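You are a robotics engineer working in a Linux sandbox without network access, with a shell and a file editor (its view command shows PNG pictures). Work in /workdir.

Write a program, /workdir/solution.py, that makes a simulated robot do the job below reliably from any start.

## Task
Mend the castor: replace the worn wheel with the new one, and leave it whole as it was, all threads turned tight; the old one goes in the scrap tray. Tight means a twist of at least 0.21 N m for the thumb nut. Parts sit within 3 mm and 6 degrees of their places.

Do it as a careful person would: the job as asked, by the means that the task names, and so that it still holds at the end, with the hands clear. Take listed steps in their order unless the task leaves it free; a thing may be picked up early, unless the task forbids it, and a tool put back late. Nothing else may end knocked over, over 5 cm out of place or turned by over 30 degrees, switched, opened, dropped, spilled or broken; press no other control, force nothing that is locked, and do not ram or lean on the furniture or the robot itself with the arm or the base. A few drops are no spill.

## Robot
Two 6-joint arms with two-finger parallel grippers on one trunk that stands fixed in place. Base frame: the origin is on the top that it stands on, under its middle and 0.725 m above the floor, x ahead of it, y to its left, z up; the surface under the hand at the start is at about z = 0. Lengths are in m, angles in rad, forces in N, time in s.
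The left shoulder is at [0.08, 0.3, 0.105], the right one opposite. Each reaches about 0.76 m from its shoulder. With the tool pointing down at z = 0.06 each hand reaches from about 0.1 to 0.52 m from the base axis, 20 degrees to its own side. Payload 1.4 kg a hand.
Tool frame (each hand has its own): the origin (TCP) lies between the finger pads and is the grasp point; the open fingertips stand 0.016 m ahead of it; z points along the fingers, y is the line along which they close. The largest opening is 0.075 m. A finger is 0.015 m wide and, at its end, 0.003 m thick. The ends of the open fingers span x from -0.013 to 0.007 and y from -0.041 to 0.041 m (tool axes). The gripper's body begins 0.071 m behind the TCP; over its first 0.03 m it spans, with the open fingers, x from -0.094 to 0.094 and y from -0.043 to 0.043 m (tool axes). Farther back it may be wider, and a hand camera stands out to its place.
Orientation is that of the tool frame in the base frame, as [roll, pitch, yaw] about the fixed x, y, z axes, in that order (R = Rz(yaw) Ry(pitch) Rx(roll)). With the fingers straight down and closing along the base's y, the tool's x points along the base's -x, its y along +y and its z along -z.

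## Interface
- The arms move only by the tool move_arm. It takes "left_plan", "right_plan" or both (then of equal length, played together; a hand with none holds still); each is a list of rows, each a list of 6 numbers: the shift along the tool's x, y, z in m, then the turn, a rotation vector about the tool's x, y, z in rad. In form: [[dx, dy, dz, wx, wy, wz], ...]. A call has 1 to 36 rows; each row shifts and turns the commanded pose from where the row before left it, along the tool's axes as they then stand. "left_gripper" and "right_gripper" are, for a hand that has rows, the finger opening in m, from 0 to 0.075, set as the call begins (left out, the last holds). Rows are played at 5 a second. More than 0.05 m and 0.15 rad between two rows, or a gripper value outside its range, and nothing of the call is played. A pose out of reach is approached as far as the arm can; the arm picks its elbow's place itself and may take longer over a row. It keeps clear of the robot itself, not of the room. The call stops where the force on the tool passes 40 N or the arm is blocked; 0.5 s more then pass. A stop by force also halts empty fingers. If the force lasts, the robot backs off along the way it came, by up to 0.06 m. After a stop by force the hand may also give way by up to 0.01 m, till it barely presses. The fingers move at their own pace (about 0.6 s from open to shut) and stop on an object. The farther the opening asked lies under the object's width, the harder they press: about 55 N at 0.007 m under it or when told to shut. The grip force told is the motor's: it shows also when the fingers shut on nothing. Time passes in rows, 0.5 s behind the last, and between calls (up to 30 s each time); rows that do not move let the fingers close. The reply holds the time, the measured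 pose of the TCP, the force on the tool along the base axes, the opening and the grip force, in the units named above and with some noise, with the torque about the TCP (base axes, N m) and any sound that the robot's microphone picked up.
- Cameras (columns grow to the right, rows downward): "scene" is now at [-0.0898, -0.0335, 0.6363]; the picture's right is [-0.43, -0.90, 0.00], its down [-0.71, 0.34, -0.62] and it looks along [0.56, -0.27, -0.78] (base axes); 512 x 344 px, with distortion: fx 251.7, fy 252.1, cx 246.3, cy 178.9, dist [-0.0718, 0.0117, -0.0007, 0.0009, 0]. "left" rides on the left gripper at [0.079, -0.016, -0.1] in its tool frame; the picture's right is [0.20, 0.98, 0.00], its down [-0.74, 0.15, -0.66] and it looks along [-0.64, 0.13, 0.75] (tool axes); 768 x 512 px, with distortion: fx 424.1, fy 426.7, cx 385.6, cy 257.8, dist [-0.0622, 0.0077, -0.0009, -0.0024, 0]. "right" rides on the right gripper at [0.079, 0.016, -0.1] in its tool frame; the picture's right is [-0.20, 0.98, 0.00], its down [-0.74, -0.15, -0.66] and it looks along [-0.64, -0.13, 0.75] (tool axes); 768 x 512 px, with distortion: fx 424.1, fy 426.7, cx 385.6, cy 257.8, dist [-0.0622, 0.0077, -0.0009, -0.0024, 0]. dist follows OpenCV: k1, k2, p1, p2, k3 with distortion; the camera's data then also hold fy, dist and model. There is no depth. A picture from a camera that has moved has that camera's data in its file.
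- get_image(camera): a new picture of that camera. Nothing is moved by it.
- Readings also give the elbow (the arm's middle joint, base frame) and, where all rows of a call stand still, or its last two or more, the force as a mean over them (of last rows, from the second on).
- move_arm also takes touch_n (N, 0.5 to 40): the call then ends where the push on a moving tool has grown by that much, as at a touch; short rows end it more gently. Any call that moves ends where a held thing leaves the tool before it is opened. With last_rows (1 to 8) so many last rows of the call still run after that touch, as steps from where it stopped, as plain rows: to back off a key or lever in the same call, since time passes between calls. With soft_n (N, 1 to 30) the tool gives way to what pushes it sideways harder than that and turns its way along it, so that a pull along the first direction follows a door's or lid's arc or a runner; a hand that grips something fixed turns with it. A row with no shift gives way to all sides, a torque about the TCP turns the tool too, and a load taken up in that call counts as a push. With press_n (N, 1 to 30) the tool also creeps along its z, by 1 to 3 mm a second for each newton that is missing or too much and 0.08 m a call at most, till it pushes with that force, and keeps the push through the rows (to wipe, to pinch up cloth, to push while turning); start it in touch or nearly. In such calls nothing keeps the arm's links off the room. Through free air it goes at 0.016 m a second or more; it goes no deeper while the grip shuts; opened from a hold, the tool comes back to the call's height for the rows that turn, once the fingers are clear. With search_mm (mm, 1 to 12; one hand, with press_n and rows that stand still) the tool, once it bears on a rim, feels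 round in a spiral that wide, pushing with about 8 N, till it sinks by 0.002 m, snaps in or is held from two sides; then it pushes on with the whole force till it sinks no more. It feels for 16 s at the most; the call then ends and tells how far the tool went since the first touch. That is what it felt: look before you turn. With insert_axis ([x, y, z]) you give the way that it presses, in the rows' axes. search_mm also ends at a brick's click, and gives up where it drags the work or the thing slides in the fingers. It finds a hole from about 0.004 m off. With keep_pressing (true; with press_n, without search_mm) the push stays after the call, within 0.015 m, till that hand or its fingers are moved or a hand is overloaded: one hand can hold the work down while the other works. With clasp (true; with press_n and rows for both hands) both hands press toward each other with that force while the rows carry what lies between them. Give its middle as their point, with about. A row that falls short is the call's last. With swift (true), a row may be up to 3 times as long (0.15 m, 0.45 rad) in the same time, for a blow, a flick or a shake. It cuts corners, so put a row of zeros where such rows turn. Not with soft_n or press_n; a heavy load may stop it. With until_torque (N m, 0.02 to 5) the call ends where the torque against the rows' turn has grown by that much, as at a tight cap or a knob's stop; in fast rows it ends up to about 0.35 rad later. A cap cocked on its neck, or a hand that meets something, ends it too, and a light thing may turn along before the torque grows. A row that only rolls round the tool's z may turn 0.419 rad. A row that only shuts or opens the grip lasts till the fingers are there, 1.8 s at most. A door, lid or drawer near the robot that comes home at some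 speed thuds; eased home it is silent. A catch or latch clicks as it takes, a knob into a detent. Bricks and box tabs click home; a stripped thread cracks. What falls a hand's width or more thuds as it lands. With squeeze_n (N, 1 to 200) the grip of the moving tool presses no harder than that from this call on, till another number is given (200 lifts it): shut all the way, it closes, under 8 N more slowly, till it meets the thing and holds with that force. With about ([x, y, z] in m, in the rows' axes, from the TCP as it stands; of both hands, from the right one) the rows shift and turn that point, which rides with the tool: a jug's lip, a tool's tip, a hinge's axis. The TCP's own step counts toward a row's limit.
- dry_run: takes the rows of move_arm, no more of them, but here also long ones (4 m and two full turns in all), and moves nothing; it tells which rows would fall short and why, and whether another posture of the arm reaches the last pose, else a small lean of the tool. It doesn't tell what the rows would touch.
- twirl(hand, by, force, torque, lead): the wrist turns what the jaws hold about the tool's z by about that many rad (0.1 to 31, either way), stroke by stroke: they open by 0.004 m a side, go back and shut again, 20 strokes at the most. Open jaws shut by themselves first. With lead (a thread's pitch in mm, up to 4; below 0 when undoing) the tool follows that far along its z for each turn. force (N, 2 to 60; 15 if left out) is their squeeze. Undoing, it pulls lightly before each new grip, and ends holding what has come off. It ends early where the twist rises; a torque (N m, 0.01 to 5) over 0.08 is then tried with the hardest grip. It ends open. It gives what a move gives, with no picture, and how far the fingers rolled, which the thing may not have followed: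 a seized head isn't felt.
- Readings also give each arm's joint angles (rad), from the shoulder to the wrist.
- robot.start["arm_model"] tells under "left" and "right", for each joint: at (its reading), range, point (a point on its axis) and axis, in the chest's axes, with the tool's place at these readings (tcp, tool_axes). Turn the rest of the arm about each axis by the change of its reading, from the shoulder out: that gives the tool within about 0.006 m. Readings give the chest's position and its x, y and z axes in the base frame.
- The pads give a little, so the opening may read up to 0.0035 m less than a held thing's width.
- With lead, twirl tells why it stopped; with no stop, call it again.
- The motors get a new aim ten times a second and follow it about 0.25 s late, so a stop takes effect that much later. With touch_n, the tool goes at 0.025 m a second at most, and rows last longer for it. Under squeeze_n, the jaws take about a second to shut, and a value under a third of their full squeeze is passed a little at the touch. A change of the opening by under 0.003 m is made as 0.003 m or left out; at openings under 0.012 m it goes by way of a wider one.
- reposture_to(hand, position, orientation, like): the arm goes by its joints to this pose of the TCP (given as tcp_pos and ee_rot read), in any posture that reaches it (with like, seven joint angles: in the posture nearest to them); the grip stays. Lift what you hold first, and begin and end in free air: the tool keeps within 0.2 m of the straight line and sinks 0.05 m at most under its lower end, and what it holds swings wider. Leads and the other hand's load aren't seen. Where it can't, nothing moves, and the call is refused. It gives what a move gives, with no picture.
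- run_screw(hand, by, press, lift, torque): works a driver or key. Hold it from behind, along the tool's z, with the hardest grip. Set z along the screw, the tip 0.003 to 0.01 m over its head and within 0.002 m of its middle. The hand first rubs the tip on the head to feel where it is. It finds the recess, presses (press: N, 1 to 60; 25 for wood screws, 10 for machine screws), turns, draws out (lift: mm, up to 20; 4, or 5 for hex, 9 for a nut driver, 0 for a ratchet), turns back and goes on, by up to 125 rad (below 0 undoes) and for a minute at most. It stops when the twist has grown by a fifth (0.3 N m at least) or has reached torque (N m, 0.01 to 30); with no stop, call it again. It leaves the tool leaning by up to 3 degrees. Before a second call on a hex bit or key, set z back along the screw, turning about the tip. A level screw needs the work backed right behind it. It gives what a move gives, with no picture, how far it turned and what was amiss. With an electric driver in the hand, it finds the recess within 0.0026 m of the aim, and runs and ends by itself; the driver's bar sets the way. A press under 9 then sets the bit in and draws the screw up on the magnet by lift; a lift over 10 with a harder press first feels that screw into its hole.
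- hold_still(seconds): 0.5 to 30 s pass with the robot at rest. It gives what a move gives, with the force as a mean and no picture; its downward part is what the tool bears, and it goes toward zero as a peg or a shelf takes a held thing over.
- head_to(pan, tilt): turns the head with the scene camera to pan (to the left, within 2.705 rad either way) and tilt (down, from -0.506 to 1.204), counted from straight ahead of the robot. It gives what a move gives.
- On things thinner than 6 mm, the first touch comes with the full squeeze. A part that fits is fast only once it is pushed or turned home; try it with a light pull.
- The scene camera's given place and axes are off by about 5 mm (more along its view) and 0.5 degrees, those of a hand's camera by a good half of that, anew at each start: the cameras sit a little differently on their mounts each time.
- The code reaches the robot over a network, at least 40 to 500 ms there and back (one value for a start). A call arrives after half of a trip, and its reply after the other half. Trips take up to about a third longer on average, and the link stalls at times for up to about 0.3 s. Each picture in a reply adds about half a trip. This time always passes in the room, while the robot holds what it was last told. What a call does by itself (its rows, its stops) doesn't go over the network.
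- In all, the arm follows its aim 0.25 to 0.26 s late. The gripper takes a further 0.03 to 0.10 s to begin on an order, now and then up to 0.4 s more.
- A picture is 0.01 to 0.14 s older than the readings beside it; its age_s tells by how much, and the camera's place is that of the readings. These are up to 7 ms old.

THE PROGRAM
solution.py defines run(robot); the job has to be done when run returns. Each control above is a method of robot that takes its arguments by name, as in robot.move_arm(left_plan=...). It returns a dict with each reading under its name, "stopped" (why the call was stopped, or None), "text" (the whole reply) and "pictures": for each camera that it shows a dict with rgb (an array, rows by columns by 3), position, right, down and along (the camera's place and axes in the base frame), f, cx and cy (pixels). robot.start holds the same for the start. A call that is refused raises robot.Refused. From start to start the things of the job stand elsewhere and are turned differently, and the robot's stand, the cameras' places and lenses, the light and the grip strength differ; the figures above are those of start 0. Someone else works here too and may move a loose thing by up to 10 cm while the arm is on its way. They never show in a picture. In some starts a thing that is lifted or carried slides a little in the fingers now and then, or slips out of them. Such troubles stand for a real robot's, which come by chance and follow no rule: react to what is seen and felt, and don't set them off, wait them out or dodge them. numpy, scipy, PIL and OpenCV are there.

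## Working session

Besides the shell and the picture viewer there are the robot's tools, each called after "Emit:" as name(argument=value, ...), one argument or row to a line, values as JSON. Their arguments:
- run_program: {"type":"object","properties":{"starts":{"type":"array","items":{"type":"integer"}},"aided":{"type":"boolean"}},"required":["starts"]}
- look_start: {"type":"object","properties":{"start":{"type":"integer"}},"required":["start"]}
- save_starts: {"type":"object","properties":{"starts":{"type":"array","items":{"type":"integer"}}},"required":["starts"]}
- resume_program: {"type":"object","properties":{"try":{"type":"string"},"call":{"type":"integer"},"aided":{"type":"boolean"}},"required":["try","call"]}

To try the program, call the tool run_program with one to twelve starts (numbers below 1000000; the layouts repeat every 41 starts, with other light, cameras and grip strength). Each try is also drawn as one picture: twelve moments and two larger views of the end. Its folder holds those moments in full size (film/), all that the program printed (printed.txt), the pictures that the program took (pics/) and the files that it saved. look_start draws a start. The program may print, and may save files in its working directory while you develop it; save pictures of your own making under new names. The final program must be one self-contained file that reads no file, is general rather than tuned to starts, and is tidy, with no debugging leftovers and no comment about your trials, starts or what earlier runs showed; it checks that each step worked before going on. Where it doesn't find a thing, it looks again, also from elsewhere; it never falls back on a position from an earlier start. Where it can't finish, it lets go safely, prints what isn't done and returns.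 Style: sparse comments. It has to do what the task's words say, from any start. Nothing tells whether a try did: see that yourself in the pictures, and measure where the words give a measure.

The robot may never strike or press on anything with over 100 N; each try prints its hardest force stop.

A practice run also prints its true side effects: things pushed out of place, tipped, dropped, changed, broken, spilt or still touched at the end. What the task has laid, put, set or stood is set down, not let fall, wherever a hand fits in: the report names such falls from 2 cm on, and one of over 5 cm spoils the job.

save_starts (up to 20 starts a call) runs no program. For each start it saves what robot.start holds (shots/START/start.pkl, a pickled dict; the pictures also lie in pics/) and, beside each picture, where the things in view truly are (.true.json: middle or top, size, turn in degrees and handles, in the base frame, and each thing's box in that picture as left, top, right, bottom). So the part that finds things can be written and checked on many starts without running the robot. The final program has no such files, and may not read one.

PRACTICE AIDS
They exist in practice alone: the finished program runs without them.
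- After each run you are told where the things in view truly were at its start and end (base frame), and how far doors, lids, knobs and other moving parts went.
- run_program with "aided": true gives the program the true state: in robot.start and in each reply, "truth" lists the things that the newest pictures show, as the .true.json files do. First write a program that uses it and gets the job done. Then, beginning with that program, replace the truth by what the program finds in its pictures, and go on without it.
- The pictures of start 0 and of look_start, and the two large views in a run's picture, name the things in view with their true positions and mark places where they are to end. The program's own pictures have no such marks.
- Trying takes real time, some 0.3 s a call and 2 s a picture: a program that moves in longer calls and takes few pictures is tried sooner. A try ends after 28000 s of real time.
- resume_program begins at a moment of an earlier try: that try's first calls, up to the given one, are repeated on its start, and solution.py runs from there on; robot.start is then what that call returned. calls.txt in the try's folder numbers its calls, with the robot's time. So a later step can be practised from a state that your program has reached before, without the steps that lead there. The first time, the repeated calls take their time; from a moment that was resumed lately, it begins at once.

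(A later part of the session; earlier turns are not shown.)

```bash
cd /workdir && cat sol/a.py sol/b.py
```

```text
"""Replace the wheel of a castor that lies in its holder, axle upright.

Edge models of the castor and its parts are fitted to the hand cameras' pictures. The fits tell where
the parts are and also correct the arms' joint readings. Models are drawn in mm, all else is in m.
"""
from itertools import product

import cv2
import numpy as np
from scipy.ndimage import maximum_filter
from scipy.spatial import ConvexHull
from scipy.spatial.transform import Rotation

X, Y, Z = np.eye(3)
DOWN = np.diag([-1.0, 1.0, -1.0])
STILL = [0.0] * 6
FIXED = 0, 0
DEG = np.pi / 180
PADS = np.array([-0.0005, 0, 0.0105])


class Trouble(Exception):
    """A step that did not work."""


class Slipped(Trouble):
    """The part has left the fingers."""


# ---------------------------------------------------------------- geometry

def unit(v):
    v = np.asarray(v, float)
    return v / np.maximum(np.linalg.norm(v, axis=-1, keepdims=True), 1e-12)


def rot(v):
    return Rotation.from_rotvec(v).as_matrix()


def log(R):
    return Rotation.from_matrix(R).as_rotvec()


def pose(R=np.eye(3), p=(0, 0, 0)):
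    T = np.eye(4)
    T[:3, :3], T[:3, 3] = R, p
    return T


def inv(T):
    return pose(T[:3, :3].T, -T[:3, :3].T @ T[:3, 3])


def apply(T, points):
    return np.asarray(points) @ T[:3, :3].T + T[:3, 3]


def moved(T, shift):
    return pose(T[:3, :3], T[:3, 3] + shift)


def twist(x, centre):
    R = rot(x[3:])
    return pose(R, centre - R @ centre + x[:3])


def nearest_rotation(columns):
    u, _, v = np.linalg.svd(np.array(columns, float).T)
    return u @ v


def turn_between(a, b):
    axis = np.cross(a, b)
    return rot(unit(axis) * np.arctan2(np.linalg.norm(axis), np.dot(a, b)))


def bearing(v):
    return np.arctan2(v[1], v[0])


def wrap(angle, period=2 * np.pi):
    return (angle + period / 2) % period - period / 2


def tilt(T):
    return np.arccos(min(1.0, abs(T[2, 2])))


def apart(a, b):
    return np.linalg.norm((np.asarray(a) - b)[..., :2], axis=-1)


# ---------------------------------------------------------------- pictures and edge models

def faint(image):
    """The slope at which an edge counts half: lower in the dark."""
    return np.clip(0.02 * image.mean(-1), 2, 4)


class Picture:
    def __init__(self, data):
        self.rgb = np.asarray(data['rgb'])
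        self.size = np.array(self.rgb.shape[1::-1])
        self.pose = pose(nearest_rotation([data['right'], data['down'], data['along']]), data['position'])
        self.f = np.array([data['f'], data.get('fy', data['f'])])
        self.c = np.array([data['cx'], data['cy']])
        self.dist = np.array(data.get('dist', np.zeros(5)), float)
        self.image = cv2.GaussianBlur(np.sqrt(self.rgb.astype(np.float32) + 12) * 16, (0, 0), 0.8)
        self.maps = None

    def project(self, points):
        x, y = np.clip(points[..., :2] / np.maximum(points[..., 2:], 1e-3), -1.7, 1.7).T
        k1, k2, p1, p2, k3 = self.dist
        r = x * x + y * y
        g = 1 + r * (k1 + r * (k2 + r * k3))
        bent = [x * g + 2 * p1 * x * y + p2 * (r + 2 * x * x), y * g + p1 * (r + 2 * y * y) + 2 * p2 * x * y]
        return np.array(bent).T * self.f + self.c

    def ray(self, uv):
        flat = ((np.asarray(uv, float) - self.c) / self.f).reshape(1, 1, 2)
        return unit([*cv2.undistortPoints(flat, np.eye(3), self.dist).ravel(), 1])

    def shows(self, points):
        uv = self.project(points)
        return (points[..., 2] > 0.02) & ((uv > 3) & (uv < self.size - 4)).all(-1)

    def sample(self, uv):
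        uv = uv.astype(np.float32)
        return cv2.remap(self.image, uv[..., 0], uv[..., 1], cv2.INTER_LINEAR,
                         borderMode=cv2.BORDER_REPLICATE)

    def edge_maps(self):
        """How much each pixel looks like an edge, for twelve directions."""
        if self.maps is None:
            smooth = cv2.GaussianBlur(self.image, (0, 0), 0.8)
            gx, gy = cv2.Sobel(smooth, -1, 1, 0) / 8, cv2.Sobel(smooth, -1, 0, 1) / 8
            xx, xy, yy = (a.sum(2) for a in (gx * gx, gx * gy, gy * gy))
            size = np.sqrt(xx + yy)
            weight, maps = size / (size + faint(smooth)), []
            for c, s in zip(np.cos(np.arange(12) * np.pi / 12), np.sin(np.arange(12) * np.pi / 12)):
                share = (c * c * xx + 2 * c * s * xy + s * s * yy) / (size * size + 1e-6)
                maps.append(cv2.GaussianBlur((share ** 6 - 0.226) * weight, (0, 0), 1.6))
            self.maps = np.array(maps, np.float32)
        return self.maps


class Shape:
    """Samples along the edges of a rigid thing, and convex solids that hide what is behind it.

    A sample holds: place, tangent, the normals of its two faces, rounding, and for a pole its side."""

    def __init__(self, step=2.5):
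        self.step, self.edges, self.solids = step, np.zeros((0, 14)), []

    def add(self, other, shift):
        edges = other.edges.copy()
        edges[:, :3] += shift
        self.edges = np.vstack([self.edges, edges])
        self.solids += [np.c_[s[:, :3], s[:, 3] + s[:, :3] @ shift] for s in other.solids]

    def edge(self, points, tangent, n1, n2, radius=0, side=0):
        one = np.ones((len(points), 1))
        columns = [points / 1e3, unit(tangent), unit(n1), unit(n2), radius / 1e3, side]
        self.edges = np.vstack([self.edges, np.hstack([c * one for c in columns])])

    def line(self, a, b, n1=Z, n2=Z, radius=0, side=0, step=None):
        a, b = np.array(a, float), np.array(b, float)
        n = max(1, round(np.linalg.norm(b - a) / (step or self.step)))
        self.edge(a + np.outer((np.arange(n) + 0.5) / n, b - a), b - a, n1, n2, radius, side)

    def ring(self, r, z, n1=(0, 1), n2=(0, 1), at=(0, 0), radius=0, arc=(0, 2 * np.pi)):
        n = max(2, round((arc[1] - arc[0]) * max(r, 5) / self.step))
        a = arc[0] + (np.arange(n) + 0.5) / n * (arc[1] - arc[0])
        out = np.c_[np.cos(a), np.sin(a), 0 * a]
        self.edge(out * r + [*at, z], np.cross(Z, out), out * n1[0] + Z * n1[1], out * n2[0] + Z * n2[1],
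                  radius)

    def solid(self, points):
        planes = np.unique(np.round(ConvexHull(np.array(points, float)).equations, 5), axis=0)
        self.solids.append(planes * [1, 1, 1, -1e-3])

    def block(self, low, high):
        self.solid([(x, y, z) for x in (low[0], high[0]) for y in (low[1], high[1])
                    for z in (low[2], high[2])])

    def sector(self, profile, angles=np.arange(12) * np.pi / 6, at=(0, 0)):
        self.solid([(at[0] + r * np.cos(a), at[1] + r * np.sin(a), z) for a in angles for r, z in profile])

    def pole(self, r, z0, z1, at=(0, 0)):
        for side in (-1, 1):
            self.line([*at, z0], [*at, z1], X, X, r, side)
        self.sector([(r, z0), (r, z1)], at=at)

    def box(self, low, high, r):
        low, high, axes = np.array(low, float), np.array(high, float), np.eye(3)
        for a, b, c in ((0, 1, 2), (1, 2, 0), (2, 0, 1)):
            for sb, sc in ((-1, -1), (-1, 1), (1, -1), (1, 1)):
                start = np.where(axes[b] * sb + axes[c] * sc > 0, high - r, low + r)
                self.line(start, start + axes[a] * (high - low - 2 * r), axes[b] * sb, axes[c] * sc, r)
        self.block(low + 0.45 * r, high - 0.45 * r)

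    def slab(self, x, y0, y1, z0, z1, corner, r):
        """A plate with round corners and edges."""
        centres = [(x - corner, y1 - corner), (corner - x, y1 - corner),
                   (corner - x, y0 + corner), (x - corner, y0 + corner)]
        for z, n in ((z0 + r, -1), (z1 - r, 1)):
            for k, out in enumerate((X, Y, -X, -Y)):
                a, b = (np.r_[c, z] + out * (corner - r) for c in (centres[k - 1], centres[k]))
                self.line(a, b, out, n * Z, r)
                self.ring(corner - r, z, (1, 0), (0, n), centres[k], r, (k * np.pi / 2, (k + 1) * np.pi / 2))
        self.solid([(cx + (corner - r / 2) * dx, cy + (corner - r / 2) * dy, z) for cx, cy in centres
                    for dx, dy in ((1, 0), (0, 1), (-1, 0), (0, -1)) for z in (z0 + r / 2, z1 - r / 2)])

    def seen(self, T):
        """Points and tangents in the camera's frame, and weights: 0 for edges that face away."""
        c, t, n1, n2, r, side = np.split(self.edges, [3, 6, 9, 12, 13], axis=1)
        eye = inv(T)[:3, 3] - c
        eye -= (eye * t).sum(1, keepdims=True) * t
        sine = np.clip(r / np.linalg.norm(eye, axis=1, keepdims=True), 0, 0.9)
        eye, middle = unit(eye), unit(n1 + n2)
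        f1, f2 = ((eye * n).sum(1, keepdims=True) > 0 for n in (n1, n2))
        out = np.cross(t, eye)
        out *= np.where(side != 0, side, np.sign((out * middle).sum(1, keepdims=True)))
        crease = f1 & f2 & (side == 0)
        points = c + r * np.where(crease, middle, out * np.sqrt(1 - sine ** 2) + eye * sine)
        weight = (f1 | f2 | (side != 0)) * np.where(crease & (r > 0), 0.15, 1)
        return apply(T, points), t @ T[:3, :3].T, weight[:, 0]

    def holds(self, T, points, margin):
        local = apply(inv(T), points)
        return any((local @ planes[:, :3].T < planes[:, 3] + margin).all(1).any() for planes in self.solids)

    def hides(self, T, points, grow):
        eye = inv(T)[:3, 3]
        rays = apply(inv(T), points) - eye
        hidden = np.zeros(len(points), bool)
        for planes in self.solids:
            slope = rays @ planes[:, :3].T
            t = (planes[:, 3] + grow - planes[:, :3] @ eye) / np.where(slope == 0, 1e-12, slope)
            hidden |= np.where(slope < 0, t, 0).max(1) < np.minimum(np.where(slope >= 0, t, 1).min(1), 1)
        return hidden


class Fit:
    def __init__(self, T, cov, hits=0.0, score=0.0):
        self.pose, self.cov, self.hits, self.score = T, cov, hits, score
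        self.merit = hits * score


def visible(pic, shape, T, screens):
    points, _, weight = shape.seen(T)
    index = np.flatnonzero((weight > 0) & pic.shows(points))
    for screen, place, grow in [(shape, T, -0.0004), *screens]:
        index = index[~screen.hides(place, points[index], grow)]
    return index


def outline(pic, points, tangents):
    """Pixels, normals and foreshortening of edge samples."""
    uv = pic.project(points)
    step = pic.project(points + 1e-4 * tangents) - uv
    length = np.linalg.norm(step, axis=1) * points[:, 2] / (1e-4 * pic.f[0])
    return uv, unit(step[:, ::-1] * [-1, 1]), np.minimum(length, 1)


def nearest_edges(pic, uv, normal, spread):
    """The likeliest edge pixel along each normal, and its strength from 0 to 1."""
    reach = np.ceil(2 * spread + 0.5)
    steps = np.arange(-reach - 1.5, reach + 1.51, 0.5)
    across = uv[:, None] + steps[:, None] * normal[:, None]
    along = (normal[:, ::-1] * [1, -1])[:, None]
    profile = np.mean([pic.sample(across + k * along) for k in (-2.4, -1.2, 0, 1.2, 2.4)], axis=0)
    slope = np.linalg.norm(profile[:, 2:] - profile[:, :-2], axis=2)
    a, b, c = slope[:, :-2], slope[:, 1:-1], slope[:, 2:]
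    offset = steps[2:-2] + np.clip(0.25 * (a - c) / np.minimum(a - 2 * b + c, -1e-6), -0.5, 0.5)
    strength = np.where((b >= a) & (b > c), b * b / (b * b + faint(profile[:, 2:-2]) ** 2), 0)
    merit = strength * np.sqrt(b) * np.exp(-0.5 * (offset / (1.3 * spread)) ** 2)
    best = np.arange(len(uv)), merit.argmax(1)
    return uv + normal * offset[best][:, None], strength[best]


def refine(pic, shape, T, screens, centre, slack, prior=None, axes=None, widest=6):
    """Fit a pose to the edges. slack is the prior's spread along and about the axes, at the centre."""
    prior = T if prior is None else prior
    basis = np.kron(np.eye(2), prior[:3, :3] if axes is None else axes)
    stiffness = basis @ np.diag(1 / np.square(slack)) @ basis.T
    for stage, spread in enumerate(s for s in (6, 4, 2.5, 1.5, 1.2, 1) if s <= widest):
        if stage in (0, 2):
            index = visible(pic, shape, T, screens)
        if len(index) < 6:
            return Fit(T, np.linalg.inv(stiffness))
        points, tangents, weight = (a[index] for a in shape.seen(T))
        uv, normal, length = outline(pic, points, tangents)
        weight = weight * length
        goal, strength = nearest_edges(pic, uv, normal, spread)
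        for _ in range(3):
            c, uv = apply(T, centre), pic.project(points)
            g = np.stack([((pic.project(points + 1e-6 * e) - uv) * normal).sum(1) for e in (X, Y, Z)], 1)
            J = np.hstack([g, np.cross(points - c, g)]) / 1e-6
            miss = ((goal - uv) * normal).sum(1)
            w = weight * strength / (1 + (miss / (0.6 * spread)) ** 2) ** 2 / (0.8 * spread) ** 2
            pull = np.r_[apply(prior, centre) - c, log(prior[:3, :3] @ T[:3, :3].T)]
            H = J.T @ (J * w[:, None]) + stiffness
            change = twist(np.linalg.solve(H, J.T @ (w * miss) + stiffness @ pull), c)
            T, points = change @ T, apply(change, points)
    hits = (weight * strength * np.exp(-0.5 * (miss / 0.8) ** 2)).sum()
    return Fit(T, np.linalg.inv(H), hits, hits / weight.sum())


def slide(pic, shape, T, screens, centre, reach, turns=(0,), scales=(1,)):
    """Shift, turn and scale the outline in the picture. Gives (merit, pose) for the best matches."""
    index = visible(pic, shape, T, screens)
    if len(index) < 12:
        return []
    points, tangents, weight = (a[index[::len(index) // 350 + 1]] for a in shape.seen(T))
    c, maps, found = apply(T, centre), pic.edge_maps(), []
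    shifts = np.arange(-reach, reach + 1, 2)
    for turn in turns:
        for scale in scales:
            change = twist(np.r_[c * (1 / scale - 1), unit(c) * turn], c)
            uv, normal, length = outline(pic, apply(change, points), tangents @ change[:3, :3].T)
            bins = np.round(bearing(normal.T) * 12 / np.pi).astype(int) % 12
            merit = np.zeros((len(shifts),) * 2, np.float32)
            for k, (u, v), w in zip(bins, np.round(uv).astype(int) - reach, weight * length):
                i, j = max(0, (1 - v) // 2), max(0, (1 - u) // 2)
                patch = maps[k, v + 2 * i:max(0, v + 2 * reach + 1):2, u + 2 * j:max(0, u + 2 * reach + 1):2]
                merit[i:i + patch.shape[0], j:j + patch.shape[1]] += w * patch
            merit /= (weight * length).sum()
            peaks = (merit == cv2.dilate(merit, np.ones((5, 5)))) & (merit > 0.6 * merit.max())
            found += [(merit[i, j], shifts[[j, i]], change) for i, j in zip(*np.nonzero(peaks))]
    best = []
    for merit, shift, change in sorted(found, key=lambda f: -f[0])[:60]:
        if len(best) < 3 and all(np.hypot(*(shift - b[1])) > 5 for b in best):
            swing = turn_between(unit(c), pic.ray(pic.project(c) + shift))
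            best.append((merit, shift, pose(swing) @ change @ T))
    return [(merit, place) for merit, _, place in best]


def scan(pic, shape, T, screens, centre, axes, spans):
    """Try a grid of shifts along the axes and turns about them, each span as (step, count either way).

    Gives the best few poses."""
    index = visible(pic, shape, T, screens)
    if len(index) < 12:
        return []
    points, tangents, weight = (a[index[::len(index) // 150 + 1]] for a in shape.seen(T))
    _, normal, length = outline(pic, points, tangents)
    bins, c = np.round(bearing(normal.T) * 12 / np.pi).astype(int) % 12, apply(T, centre)
    grid = np.meshgrid(*(step * np.arange(-count, count + 1) for step, count in spans), indexing='ij')
    moves = np.stack(grid, -1).reshape(-1, 2, 3) @ axes.T
    tried = points + moves[:, :1] + np.cross(moves[:, 1:], points - c)
    u, v = np.clip(np.round(pic.project(tried.astype(np.float32))), 0, pic.size - 1).astype(int).T
    merit = ((weight * length) @ pic.edge_maps()[bins[:, None], v, u]).reshape(grid[0].shape)
    peaks = np.flatnonzero(merit == maximum_filter(merit, 5))
    return [twist(moves[k].ravel(), c) @ T for k in peaks[np.argsort(-merit.ravel()[peaks])[:4]]]


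# ---------------------------------------------------------------- the things
# The castor's frame: origin on the table under the axle, z up, the holder toward -y.
# A part's frame: origin in the middle of its underside.

def fork_shape():
    s = Shape()
    s.box([-50.2, -165.1, 8.2], [50.2, 39.5, 24.1], 3.7)
    s.box([-23.8, -155.9, 18], [23.8, -128.4, 76.9], 2.5)
    s.box([-19.3, -106.1, 31.4], [19.3, -72.1, 93.6], 2.3)
    s.slab(17.3, -105, 17, 24, 32.6, 10, 1)
    s.ring(11, 37.2, (1, 0), (0, 1))
    s.pole(6, 38, 92)
    for y, top in ((0, 127.6), (-88, 118.7)):
        s.pole(4, 94, top - 1, (0, y))
        s.ring(3, top, (1, 1), (0, 1), (0, y))
    mat = [(-91.1, -456, 8.6), (130.9, -456, 8.6), (130.9, 456, 8.6), (-91.1, 456, 8.6)]
    for k in range(4):
        s.line(mat[k - 1], mat[k], step=8)
    return s


def wheel_shape():
    s = Shape()
    s.ring(18, 44, (1, 0), (0, 1))
    s.pole(18, 30, 44)
    s.ring(12.95, 44)
    s.ring(6.3, 44)
    s.ring(43.85, 35, (-1, 0), (0, 1))
    s.ring(51, 36)
    s.ring(58, 35, (0.15, 1), (1, 0.6))
    s.ring(61.4, 29.4, (1, 0.6), (1, 0), radius=0.3)
    s.ring(61.4, 14.6, (1, 0), (1, -0.6), radius=0.3)
    s.sector([(18, 0), (46, 15), (46, 29), (18, 30)])
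    tyre = [(45.5, 9), (45.5, 35), (57.5, 34.5), (61, 29), (61, 15), (57.5, 9.5)]
    for k in range(16):
        s.sector(tyre, np.array([k, k + 1]) * np.pi / 8)
    return s


def bush_shape(r, bore, height):
    s = Shape(1.5)
    s.ring(r, height, (1, 0), (0, 1))
    s.ring(r, 0, (1, 0), (0, -1))
    s.ring(bore, height)
    s.pole(r, 0, height)
    return s


def cap_shape():
    s = Shape(1.5)
    s.ring(9.05, 0, (1, 0), (0, -1))
    s.ring(9.05, 11.7, (1, 0), (1, 1.5), radius=0.01)
    s.pole(9.05, 0, 11.7)
    s.sector([(9, 11), (5, 14.5)])
    return s


def plate_shape():
    s = Shape()
    s.slab(16.9, -60.9, 60.9, 0, 10, 9.8, 1.1)
    for y in (-44, 44):
        s.ring(4.4, 9.6, at=(0, y))
    return s


def tray_shape():
    s = Shape(1.5)
    for k, out in enumerate((X, Y, -X, -Y)):
        along = np.cross(Z, out)
        s.line(83.2 * out - 71 * along + 26.5 * Z, 83.2 * out + 71 * along + 26.5 * Z, step=5)
        s.ring(12.2, 26.5, at=71 * (out + along)[:2], arc=(k * np.pi / 2, (k + 1) * np.pi / 2))
        s.solid([r * out + t * along + z * Z for r in (79, 83) for t in (-79, 79) for z in (0, 26)])
    return s


def finger_outline(gap):
    s = Shape(1.8)
    for side in (-1, 1):
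        corners = np.array([(-39.76, 0, -30), (-6.9, 0, 15.06), (5.77, 0, 15.31), (5.77, 2.81, 15.31),
                            (6.78, 7.03, -12.83), (7.26, 21.56, -48.82)])
        corners[:, 1] = side * (gap * 500 + corners[:, 1])
        for a, b in zip(corners, corners[1:]):
            s.line(a + 0.7 * unit(b - a), b - 0.7 * unit(b - a), X, X)
    return s


def hand_shape(gap):
    s = Shape()
    sections = [(-7, 6, 2.9, 15.5), (-27.5, 7, 7.1, -13), (-54, 7.5, 22, -49), (-54, 7.5, 23, -75)]
    for side in (-1, 1):
        for pair in zip(sections, sections[1:]):
            s.solid([(x, side * (gap * 500 + y), z) for far, near, thick, z in pair
                     for x in (far, near) for y in (0, thick)])
    s.block([-60, -70, -90], [9, 70, -57])
    return s


def hand_points(gap):
    """Points over the hand's outside, for keeping it clear of things."""
    z = np.arange(15.5, -71, -6.5)
    far = np.interp(-z, [-15.5, 4, 15, 26, 35, 41, 45, 50], [-7, -20, -30, -40, -50, -60, -70, -95])
    thick = np.interp(-z, [-15.5, 13, 49], [3, 7, 23])
    fingers = [(x, side * (gap * 500 + y), h) for h, f, t in zip(z, far, thick) for side in (-1, 1)
               for x in np.linspace(f, 7, 3 + int(-f / 14)) for y in (0, t)]
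    body = [(x, y, -71) for x in np.linspace(-94, 100, 20) for y in np.linspace(-48, 48, 10)]
    return np.array(fingers + body) / 1e3


class Thing:
    """Something that lies on the table. turns: the turns about its axis that look different."""
    slack = 0.02, 0.02, 0.003, 0.03, 0.03, 0.2
    sure = 0.45

    def __init__(self, name, shape, radius, height, turns=(0,)):
        self.name, self.shape, self.turns = name, shape, np.array(turns) * DEG
        self.radius, self.height = radius / 1e3, height / 1e3
        self.middle = Z * self.height / 2
        self.pose, self.seated = None, False

    def stances(self):
        """The ways it may lie, likeliest first: its poses over the ground under its middle."""
        return [[pose(rot(Z * turn)) for turn in self.turns]]


class Part(Thing):
    """A part of the castor. tips: how high over its underside the fingertips grip it."""

    def __init__(self, name, shape, radius, height, width, seat, tips, squeeze, turns=(0,)):
        super().__init__(name, shape, radius, height, turns)
        self.width, self.tips, self.squeeze = width / 1e3, tips / 1e3, squeeze
        self.seat = np.array(seat) / 1e3
        self.free = 0.1187 if seat[1] < -80 else 0.1276
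        self.entry = 0.093 if seat[2] < 90 else 0.1187 if seat[1] else self.free
        self.gap = self.width + 0.016
        self.seated, self.proud = True, 0
        self.offset = self.gripped = None

    def hold(self, lean):
        """The part's pose in the tool's frame, for a grip that leans outward about the closing line."""
        R = rot(Z * np.pi / 2) @ rot(-Y * lean) @ DOWN
        pads = Z * (self.tips + 0.005 + 0.0064 * abs(np.sin(lean)))
        return inv(pose(R, pads - R @ PADS))


class Wheel(Part):
    slack = 0.02, 0.02, 0.005, 0.15, 0.15, 0.2
    sure = 0.58

    def __init__(self, name):
        super().__init__(name, wheel_shape(), 62, 44, 36, (0, 0, 37), 32, 45)

    def stances(self):
        tilts = [rot(rot(Z * a) @ X * 14 * DEG) for a in np.arange(8) * np.pi / 4]
        return super().stances() + [[pose(R, self.middle - R @ self.middle) for R in tilts]]
```

```bash
cd /workdir && cat sol/c.py sol/d.py
```

```text
# ---------------------------------------------------------------- the arms

def heading_of(T):
    """Where a downward tool faces: away from its camera."""
    return bearing(T[:3, 1]) - np.pi / 2


def standing(point, heading):
    """The pose of an upright part whose y axis has this heading."""
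    return pose(rot(Z * (heading - np.pi / 2)), point)


class Arm:
    """Kinematics, a running estimate of the readings' errors, and moves to true poses."""
    JOINTS = [0, 1, 3, 4, 5, 6]
    PLAY = np.array([0.2, 0.1, 0.1, 0.15, 0.2, 0.25]) * DEG

    def __init__(self, job, name):
        self.job, self.name = job, name
        model, chest = job.now['arm_model'][name], np.array(job.now['chest position'])
        self.rest, self.limits = np.array(model['at'])[self.JOINTS], np.array(model['range'])[self.JOINTS]
        self.pivots = np.array(model['point'])[self.JOINTS] + chest
        self.axes = unit(np.array(model['axis'])[self.JOINTS])
        self.home = pose(nearest_rotation(model['tool_axes']), model['tcp'] + chest)
        # joint offsets, shift of the base, and joint play that holds only near where it was seen
        self.error = np.zeros(15)
        self.cov = np.diag(np.r_[np.array([2, 0.7, 0.7, 3, 3, 4]) * DEG, [0.012] * 3, self.PLAY] ** 2)
        self.seen_at = None
        self.mount = None
        self.load = None
        self.snapped = False
        self.descent = []
        self.aim = self.reading()

    def forward(self, q):
        T, axes, pivots = np.eye(4), [], []
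        for axis, pivot, angle in zip(self.axes, self.pivots, q - self.rest):
            axes.append(T[:3, :3] @ axis)
            pivots.append(apply(T, pivot))
            T = T @ twist(np.r_[0, 0, 0, axis * angle], pivot)
        T = T @ self.home
        return T, np.hstack([np.cross(axes, T[:3, 3] - pivots), axes]).T

    def inverse(self, goal, q):
        for _ in range(30):
            T, J = self.forward(q)
            miss = np.r_[goal[:3, 3] - T[:3, 3], log(goal[:3, :3] @ T[:3, :3].T)]
            if np.abs(miss).max() < 2e-5:
                return q
            step = np.linalg.solve(J.T @ J + 1e-5 * np.eye(6), J.T @ miss)
            q = q + step * min(1, 0.4 / np.abs(step).max())
        return None

    def sense(self, what):
        return np.array(self.job.now[f'{self.name}_{what}'])

    def reading(self):
        return pose(Rotation.from_euler('xyz', self.sense('ee_rot')).as_matrix(), self.sense('tcp_pos'))

    def joints(self):
        told = self.sense('joint angles')[self.JOINTS]
        q = self.inverse(self.reading(), told)
        return told if q is None else q

    def play_kept(self, q):
        return np.zeros(6) if self.seen_at is None else np.exp(-np.abs(q - self.seen_at) / 0.15)

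    def at(self):
        """Where the tool truly is."""
        q = self.joints()
        return moved(self.forward(q + self.error[:6] + self.error[9:] * self.play_kept(q))[0], self.error[6:9])

    def solve(self, goal):
        """The joint readings at which the tool truly has this pose."""
        q = self.rest.copy()
        azimuth = self.azimuth(goal[:3, 3])
        q[0], q[5] = azimuth * self.axes[0, 2], wrap(heading_of(goal) - azimuth) * self.axes[5, 2]
        q = self.inverse(moved(goal, -self.error[6:9]), q)
        if q is None:
            return None
        q = q - self.error[:6]
        return q - self.error[9:] * self.play_kept(q)

    def learn(self, seen, noise):
        q = self.joints()
        kept = self.play_kept(q)
        fade = np.r_[np.ones(9), kept]
        before = self.error = self.error * fade
        drift = np.r_[[0] * 6, [1e-8] * 3, self.PLAY ** 2 * (1.25 - kept ** 2)]
        self.cov = self.cov * np.outer(fade, fade) + np.diag(drift)
        self.seen_at = q
        for _ in range(2):
            T, J = self.forward(q + self.error[:6] + self.error[9:])
            H = np.hstack([J, np.eye(6)[:, :3], J])
            miss = np.r_[seen[:3, 3] - T[:3, 3] - self.error[6:9], log(seen[:3, :3] @ T[:3, :3].T)]
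            gain = self.cov @ H.T @ np.linalg.inv(H @ self.cov @ H.T + noise)
            self.error = before + gain @ (miss + H @ (self.error - before))
        self.cov = self.cov - gain @ H @ self.cov

    def allow_for_sag(self):
        self.cov[:6, :6] += np.eye(6) * (0.4 * DEG) ** 2

    def azimuth(self, point):
        return bearing(point - self.pivots[0])

    def reaches(self, *goals, margin=0.015):
        for goal in goals:
            q = self.solve(goal)
            if q is None or np.minimum(q - self.limits[:, 0], self.limits[:, 1] - q).min() < margin:
                return False
        return True

    def leaning(self, goal, pivot=None):
        """This pose, leaned outward as far as the wrist needs."""
        pivot = apply(goal, PADS) if pivot is None else pivot
        across = rot(Z * self.azimuth(pivot)) @ Y
        for lean in np.r_[0:8, 8:60:2] * DEG:
            T = twist(np.r_[0, 0, 0, -lean * across], pivot) @ goal
            if self.reaches(T):
                return T
        raise Trouble(f'the {self.name} arm cannot reach {np.round(goal[:3, 3], 2)}')

    def overlook(self, point, distance, yaw=0):
        """A pose that points at this place from above."""
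        R = rot(Z * (self.azimuth(point) + yaw)) @ DOWN
        return self.leaning(pose(R, point + Z * distance), point if apart(point, self.pivots[0]) > 0.22 else None)

    def play(self, rows, gap=None, **options):
        """Gives why the rows were not played to their end, or None."""
        if gap is not None:
            options[self.name + '_gripper'] = float(gap)
        for first in range(0, len(rows), 36):
            some = rows[first:first + 36]
            reply = self.job.now = self.job.robot.move_arm(**{self.name + '_plan': some}, **options)
            self.snapped |= 'snap' in reply['text'].partition('heard')[2].partition('\n')[0]
            stop = reply['stopped'] or next((key for key in reply if 'reach' in key), None)
            for row in some:
                self.aim = self.aim @ pose(rot(row[3:]), row[:3])
            if stop:
                self.aim = self.reading()
            if self.load and self.lost():
                raise Slipped(f'the {self.load.name} slipped out of the fingers')
            if stop:
                return stop
        return None

    def must(self, stop):
        if stop:
            raise Trouble(f'the {self.name} arm was stopped: {stop}')

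    def rows_through(self, path):
        rows, T = [], self.aim
        for goal in path:
            step = inv(T) @ goal
            rows.append([*np.round(step[:3, 3], 4).tolist(), *np.round(log(step[:3, :3]), 3).tolist()])
            T = T @ pose(rot(rows[-1][3:]), rows[-1][:3])
        return rows

    def go(self, *goals, step=0.04, turn=0.14, trim=False, **options):
        """Move through true poses. With trim, the present lag behind the aim is made up for."""
        q = self.inverse(self.aim, self.joints())
        q = self.joints() if q is None else q
        lag = q - self.joints() if trim else 0
        path = [self.aim]
        for goal in goals:
            end = self.solve(goal)
            if end is None:
                raise Trouble(f'the {self.name} arm cannot reach {np.round(goal[:3, 3], 2)}')
            count, excess = 1, 2
            while excess > 1:
                leg = [self.forward(q + (end + lag - q) * (k + 1) / count)[0] for k in range(count)]
                hops = [inv(a) @ b for a, b in zip(path[-1:] + leg, leg)]
                excess = max(max(np.linalg.norm(h[:3, 3]) / step, np.linalg.norm(log(h[:3, :3])) / turn)
                             for h in hops)
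                count = max(count + 1, int(count * excess))
            path, q = path + leg, end + lag
        return self.play(self.rows_through(path[1:]), **options)

    def settle(self, goal, tolerance=0.001):
        """Go down to this pose and make up for the lag. False if the hand lands on something."""
        push = max(0, self.sense('wrist_force')[2])
        for k in range(3):
            stop = self.go(goal, step=0.004, trim=k > 0)
            miss = (self.at() - goal)[:3, 3]
            if stop or miss[2] > 0.002 and self.sense('wrist_force')[2] > push + 10:
                return False
            if np.abs(miss).max() < tolerance:
                break
        return True

    def grip(self, part, squeeze, over=0.003):
        """Shut the fingers. Tells whether they hold something as wide as this part."""
        for _ in range(3):
            self.play([STILL] * 2, 0, squeeze_n=squeeze)
            if self.sense('finger_gap') < part.width + 0.001:
                break
        return -0.005 < self.sense('finger_gap') - part.width < over

    def open(self, gap):
        self.load = None
        self.play([STILL], gap)

    def lost(self):
        return self.sense('finger_gap') < self.load.width - 0.007

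    def holding(self):
        """Where the held part is."""
        return self.at() @ self.load.offset


# ---------------------------------------------------------------- seeing

class View:
    """A picture with the transform from the base frame to its camera, and what blocks the sight."""

    def __init__(self, pic, T, screens):
        self.pic, self.T, self.screens = pic, T, screens


class Bench:
    """What is known about the things and the hands, kept up to date by looking."""

    def __init__(self, robot):
        self.robot, self.now = robot, robot.start
        self.arms = self.left, self.right = Arm(self, 'left'), Arm(self, 'right')
        self.fork, self.castor = fork_shape(), None
        nut = bush_shape(14.7, 4.25, 13.75)
        self.cap = Part('cap', cap_shape(), 9, 15, 18, (0, 0, 119), 1.5, 25)
        self.axle_nut = Part('axle nut', nut, 15, 14, 29.5, (0, 0, 104), 2, 28)
        self.rear_nut = Part('rear nut', nut, 15, 14, 29.5, (0, -88, 104), 2, 28)
        self.plate = Part('side plate', plate_shape(), 62, 10, 34, (0, -44, 94), 1.5, 40, range(0, 180, 12))
        self.spacer = Part('spacer', bush_shape(11, 6.35, 12.1), 11, 12, 22, (0, 0, 81), 2, 25)
        self.worn, self.new = Wheel('worn wheel'), Wheel('new wheel')
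        self.new.seated = False
        self.tray = Thing('scrap tray', tray_shape(), 100, 28, range(0, 90, 10))
        self.parts = [self.cap, self.axle_nut, self.rear_nut, self.plate, self.spacer, self.worn, self.new]

    def assembly(self, without=None):
        shape = Shape()
        shape.add(self.fork, np.zeros(3))
        for part in self.parts:
            if part.seated and part is not without:
                shape.add(part.shape, part.seat + Z * part.proud)
        return shape

    def lying(self, without=None):
        return [t for t in [self.tray, *self.parts] if t.pose is not None and t is not without]

    def obstacles(self, without=None):
        return [(self.assembly(without), self.castor)] + [(t.shape, t.pose) for t in self.lying(without)]

    def on_board(self, point):
        """How far this place lies inside the board's edge."""
        x, y, _ = apply(inv(self.castor), point).T
        return np.minimum(0.115 - abs(x - 0.02), 0.46 - abs(y))

    def ground(self, point):
        return np.array([point[0], point[1], 0.0086 if self.on_board(point) > 0 else 0])

    def picture(self, camera):
        return Picture(self.robot.get_image(camera=camera)['pictures'][camera])

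    def measure_mount(self, arm, pic):
        """Find the hand camera's place on the hand by the outline of the open fingers."""
        shape, told = finger_outline(0.075), inv(pic.pose) @ arm.reading()
        starts = slide(pic, shape, told, [], np.zeros(3), 50, scales=(0.92, 0.96, 1, 1.04, 1.08))
        slack = [0.004] * 3 + [0.003] * 3
        fit = max((refine(pic, shape, S, [], np.zeros(3), slack, told) for _, S in starts),
                  key=lambda f: f.hits)
        arm.mount = fit.pose
        return fit.score > 0.5

    def measure_castor(self, pic):
        """Find the castor in a scene picture, starting from what is yellow like its cap."""
        r, g, b = cv2.GaussianBlur(pic.rgb.astype(np.float32), (0, 0), 1).transpose(2, 0, 1)
        yellow = (np.minimum(0.8 * r, g) - b) / (r + g + 60)
        yellow -= cv2.GaussianBlur(yellow, (0, 0), 5)
        rows, columns = np.nonzero(yellow == cv2.dilate(yellow, np.ones((9, 9))))
        shape, centre, spots, starts = self.assembly(), np.array([0, -0.04, 0.08]), [], []
        for k in np.argsort(-yellow[rows, columns])[:60]:
            ray = pic.pose[:3, :3] @ pic.ray((columns[k], rows[k]))
            point = pic.pose[:3, 3] + ray * (0.127 - pic.pose[2, 3]) / min(ray[2], -0.01)
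            if 0.1 < point[0] < 0.45 and abs(point[1]) < 0.4:
                spots.append(point * [1, 1, 0])
        for point in spots[:4]:
            for heading in np.arange(0, 360, 8) * DEG:
                T = inv(pic.pose) @ standing(point, heading)
                starts += slide(pic, shape, T, [], centre, 6)[:1]
        slack, axes = [0.01, 0.01, 0.002, 0.005, 0.005, 0.1], pic.pose[:3, :3].T
        fits = [refine(pic, shape, S, [], centre, slack, axes=axes, widest=2.5)
                for _, S in sorted(starts, key=lambda s: -s[0])[:4]]
        fit = max(fits, key=lambda f: f.hits, default=None)
        if fit:
            turned = (fit.pose @ twist(np.r_[0, 0, 0, 0, 0, a * DEG], centre) for a in np.arange(-7, 7.1, 0.7))
            fit = max((refine(pic, shape, S, [], centre, slack, axes=axes, widest=4) for S in turned),
                      key=lambda f: f.hits)
        self.fit = fit
        if fit and fit.score > 0.45:
            T = pic.pose @ fit.pose
            self.castor = standing(apply(T, Z * 0.08) * [1, 1, 0], bearing(T[:3, 1]))
            return View(pic, fit.pose @ inv(self.castor), [])

    def look(self, arm, without=None):
        """Take a hand picture; measure the held part, and the hand's place by the castor."""
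        pic, hand = self.picture(arm.name), hand_shape(arm.sense('finger_gap'))
        screens = [(hand, arm.mount, 0.0015)]
        if arm.load:
            self.measure_load(arm, pic, [(hand, arm.mount, 0.0006)])
            screens.append((arm.load.shape, arm.mount @ arm.load.offset, 0.002))
        self.measure_hand(arm, pic, screens, self.assembly(without))
        return View(pic, arm.mount @ inv(arm.at()), screens)

    def measure_load(self, arm, pic, screens):
        """Measure the held part. Unless it has clearly slid, it stays near where it was gripped."""
        part = arm.load
        up, middle = unit(part.gripped[:3, 2] * [1, 0, 1]), apply(part.gripped, part.middle) * [1, 0, 1]
        squared = np.array([-Y, np.cross(Y, up), up]).T
        T = arm.mount @ pose(squared, middle - squared @ part.middle)
        axes, slack = T[:3, :3], np.array([0.0004, 0.0004, 0.0004, 0.03, 0.01, 0.01])
        fit = refine(pic, part.shape, T, screens, part.middle, slack, widest=2.5)
        swings = 0.0012 / part.radius, 12 if part.radius > 0.03 else 4
        spans = [FIXED, (0.001, 6), (0.001, 12), swings, FIXED, FIXED]
        for start in scan(pic, part.shape, T, screens, part.middle, axes, spans):
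            other = refine(pic, part.shape, start, screens, part.middle, slack * [1, 1, 15, 6, 1, 1], T, axes, 2.5)
            if other.hits > 1.15 * fit.hits + 3:
                fit = other
                part.gripped = inv(arm.mount) @ fit.pose
        part.offset, part.fit = inv(arm.mount) @ fit.pose, fit

    def measure_hand(self, arm, pic, screens, shape):
        T, centre, fits = arm.mount @ inv(arm.at()) @ self.castor, (0, -0.04, 0.08), []
        if arm.seen_at is not None:
            fits.append(refine(pic, shape, T, screens, centre, [0.004] * 3 + [0.015] * 3))
        if not fits or fits[0].score < 0.55 and len(visible(pic, shape, T, screens)) > 300:
            reach = 50 if fits else 110
            starts = slide(pic, shape, T, screens, centre, reach, np.arange(-8, 9, 2) * DEG, (0.93, 1, 1.07))
            fits += [refine(pic, shape, S, screens, centre, [0.01] * 3 + [0.1] * 3) for _, S in starts]
        fit = arm.fit = max(fits, key=lambda f: f.hits, default=Fit(T, None))
        if fit.score > 0.5 and fit.hits > 40:
            camera = self.castor @ inv(fit.pose)
            seen = camera @ arm.mount
            G = np.kron(np.eye(2), camera[:3, :3])
            G[:3, 3:] = np.cross(np.eye(3), seen[:3, 3] - apply(self.castor, centre)) @ camera[:3, :3]
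            doubt = 4 + (250 / fit.hits) ** 2
            arm.learn(seen, doubt * G @ fit.cov @ G.T + np.diag([5e-5] * 3 + [5e-4] * 3) ** 2)

    def screens(self, view, thing):
        return view.screens + [(shape, view.T @ T, 0.001) for shape, T in self.obstacles(thing)]

    def best_fit(self, view, thing, starts, widths=(6,)):
        """The best fit from these pairs of start and prior, if it is good enough."""
        screens = self.screens(view, thing)

        def fitted(start, prior, widest):
            return prior, refine(view.pic, thing.shape, start, screens, thing.middle, thing.slack, prior,
                                 view.T[:3, :3], widest)

        fits = [fitted(view.T @ start, view.T @ prior, w) for (start, prior), w in product(starts, widths)]
        for prior, fit in sorted(fits, key=lambda f: -f[1].merit)[:1]:
            sight = unit(apply(fit.pose, thing.middle))
            fits += [fitted(moved(fit.pose, sight * d), prior, 2.5) for d in (-0.007, -0.003, 0, 0.003, 0.007)]
        good = [f for _, f in fits if f.score > 0.45 and f.hits > 0.2 * thing.shape.seen(f.pose)[2].sum()]
        return max(good, key=lambda f: f.merit, default=None)

    def match(self, view, thing, guesses, reach):
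        screens, eye, starts = self.screens(view, thing), inv(view.T)[:3, 3], []
        for guess in guesses:
            middle = apply(guess, thing.middle)
            for merit, S in slide(view.pic, thing.shape, view.T @ guess, screens, thing.middle, reach):
                ray = apply(inv(view.T) @ S, thing.middle) - eye
                level = eye + ray * (middle[2] - eye[2]) / ray[2]
                if all(apart(level, t.pose[:3, 3]) > 0.012 for t in self.lying(thing) if t is not self.tray):
                    starts.append((merit, moved(guess, eye + ray - middle), moved(guess, level - middle)))
        return self.best_fit(view, thing, [s[1:] for s in sorted(starts, key=lambda s: -s[0])[:8]])

    def locate(self, view, thing):
        """Measure a lying thing at or near the place where it is expected."""
        T = view.T @ thing.pose
        step = 4 * np.linalg.norm(T[:3, 3]) / view.pic.f[0]
        spans = [(step, 12), (step, 12), (0.003, 2), FIXED, FIXED, (0.03, 2 * (len(thing.turns) > 1))]
        around = scan(view.pic, thing.shape, T, self.screens(view, thing), thing.middle, view.T[:3, :3], spans)
        fit, other = (self.best_fit(view, thing, [(inv(view.T) @ S, thing.pose) for S in starts], (2.5, 6))
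                      for starts in ([T], around))
        if other and (not fit or other.merit > 1.2 * fit.merit):
            fit = other
        if not fit or fit.score < thing.sure:
            return False
        thing.pose, thing.fit = inv(view.T) @ fit.pose, fit
        return True

    def search(self, view, thing):
        """Look for a thing all over the table in this view."""
        pic, eye, spots = view.pic, inv(view.T), []
        step = 32 if isinstance(thing, Wheel) and pic.size[0] < 600 else 80
        for u in np.arange(step / 2, pic.size[0], step):
            for v in np.arange(step / 2, pic.size[1], step):
                ray = eye[:3, :3] @ pic.ray((u, v))
                point = eye[:3, 3] + ray * (thing.middle[2] - eye[2, 3]) / min(ray[2], -0.01)
                x, y, _ = apply(inv(self.castor), point)
                if -0.3 < x < 0.2 and abs(y) < 0.6 and apart(point, eye[:3, 3]) < 3 * eye[2, 3]:
                    spots.append(self.ground(point))
        best = None
        for stances in thing.stances():
            fit = self.match(view, thing, [moved(S, p) for p in spots for S in stances], step // 2 + 6)
            if fit and (best is None or fit.score > best.score):
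                best = fit
            if best and best.score > 0.7:
                break
        if best:
            thing.pose, thing.fit = inv(view.T) @ best.pose, best
        return bool(best)
```

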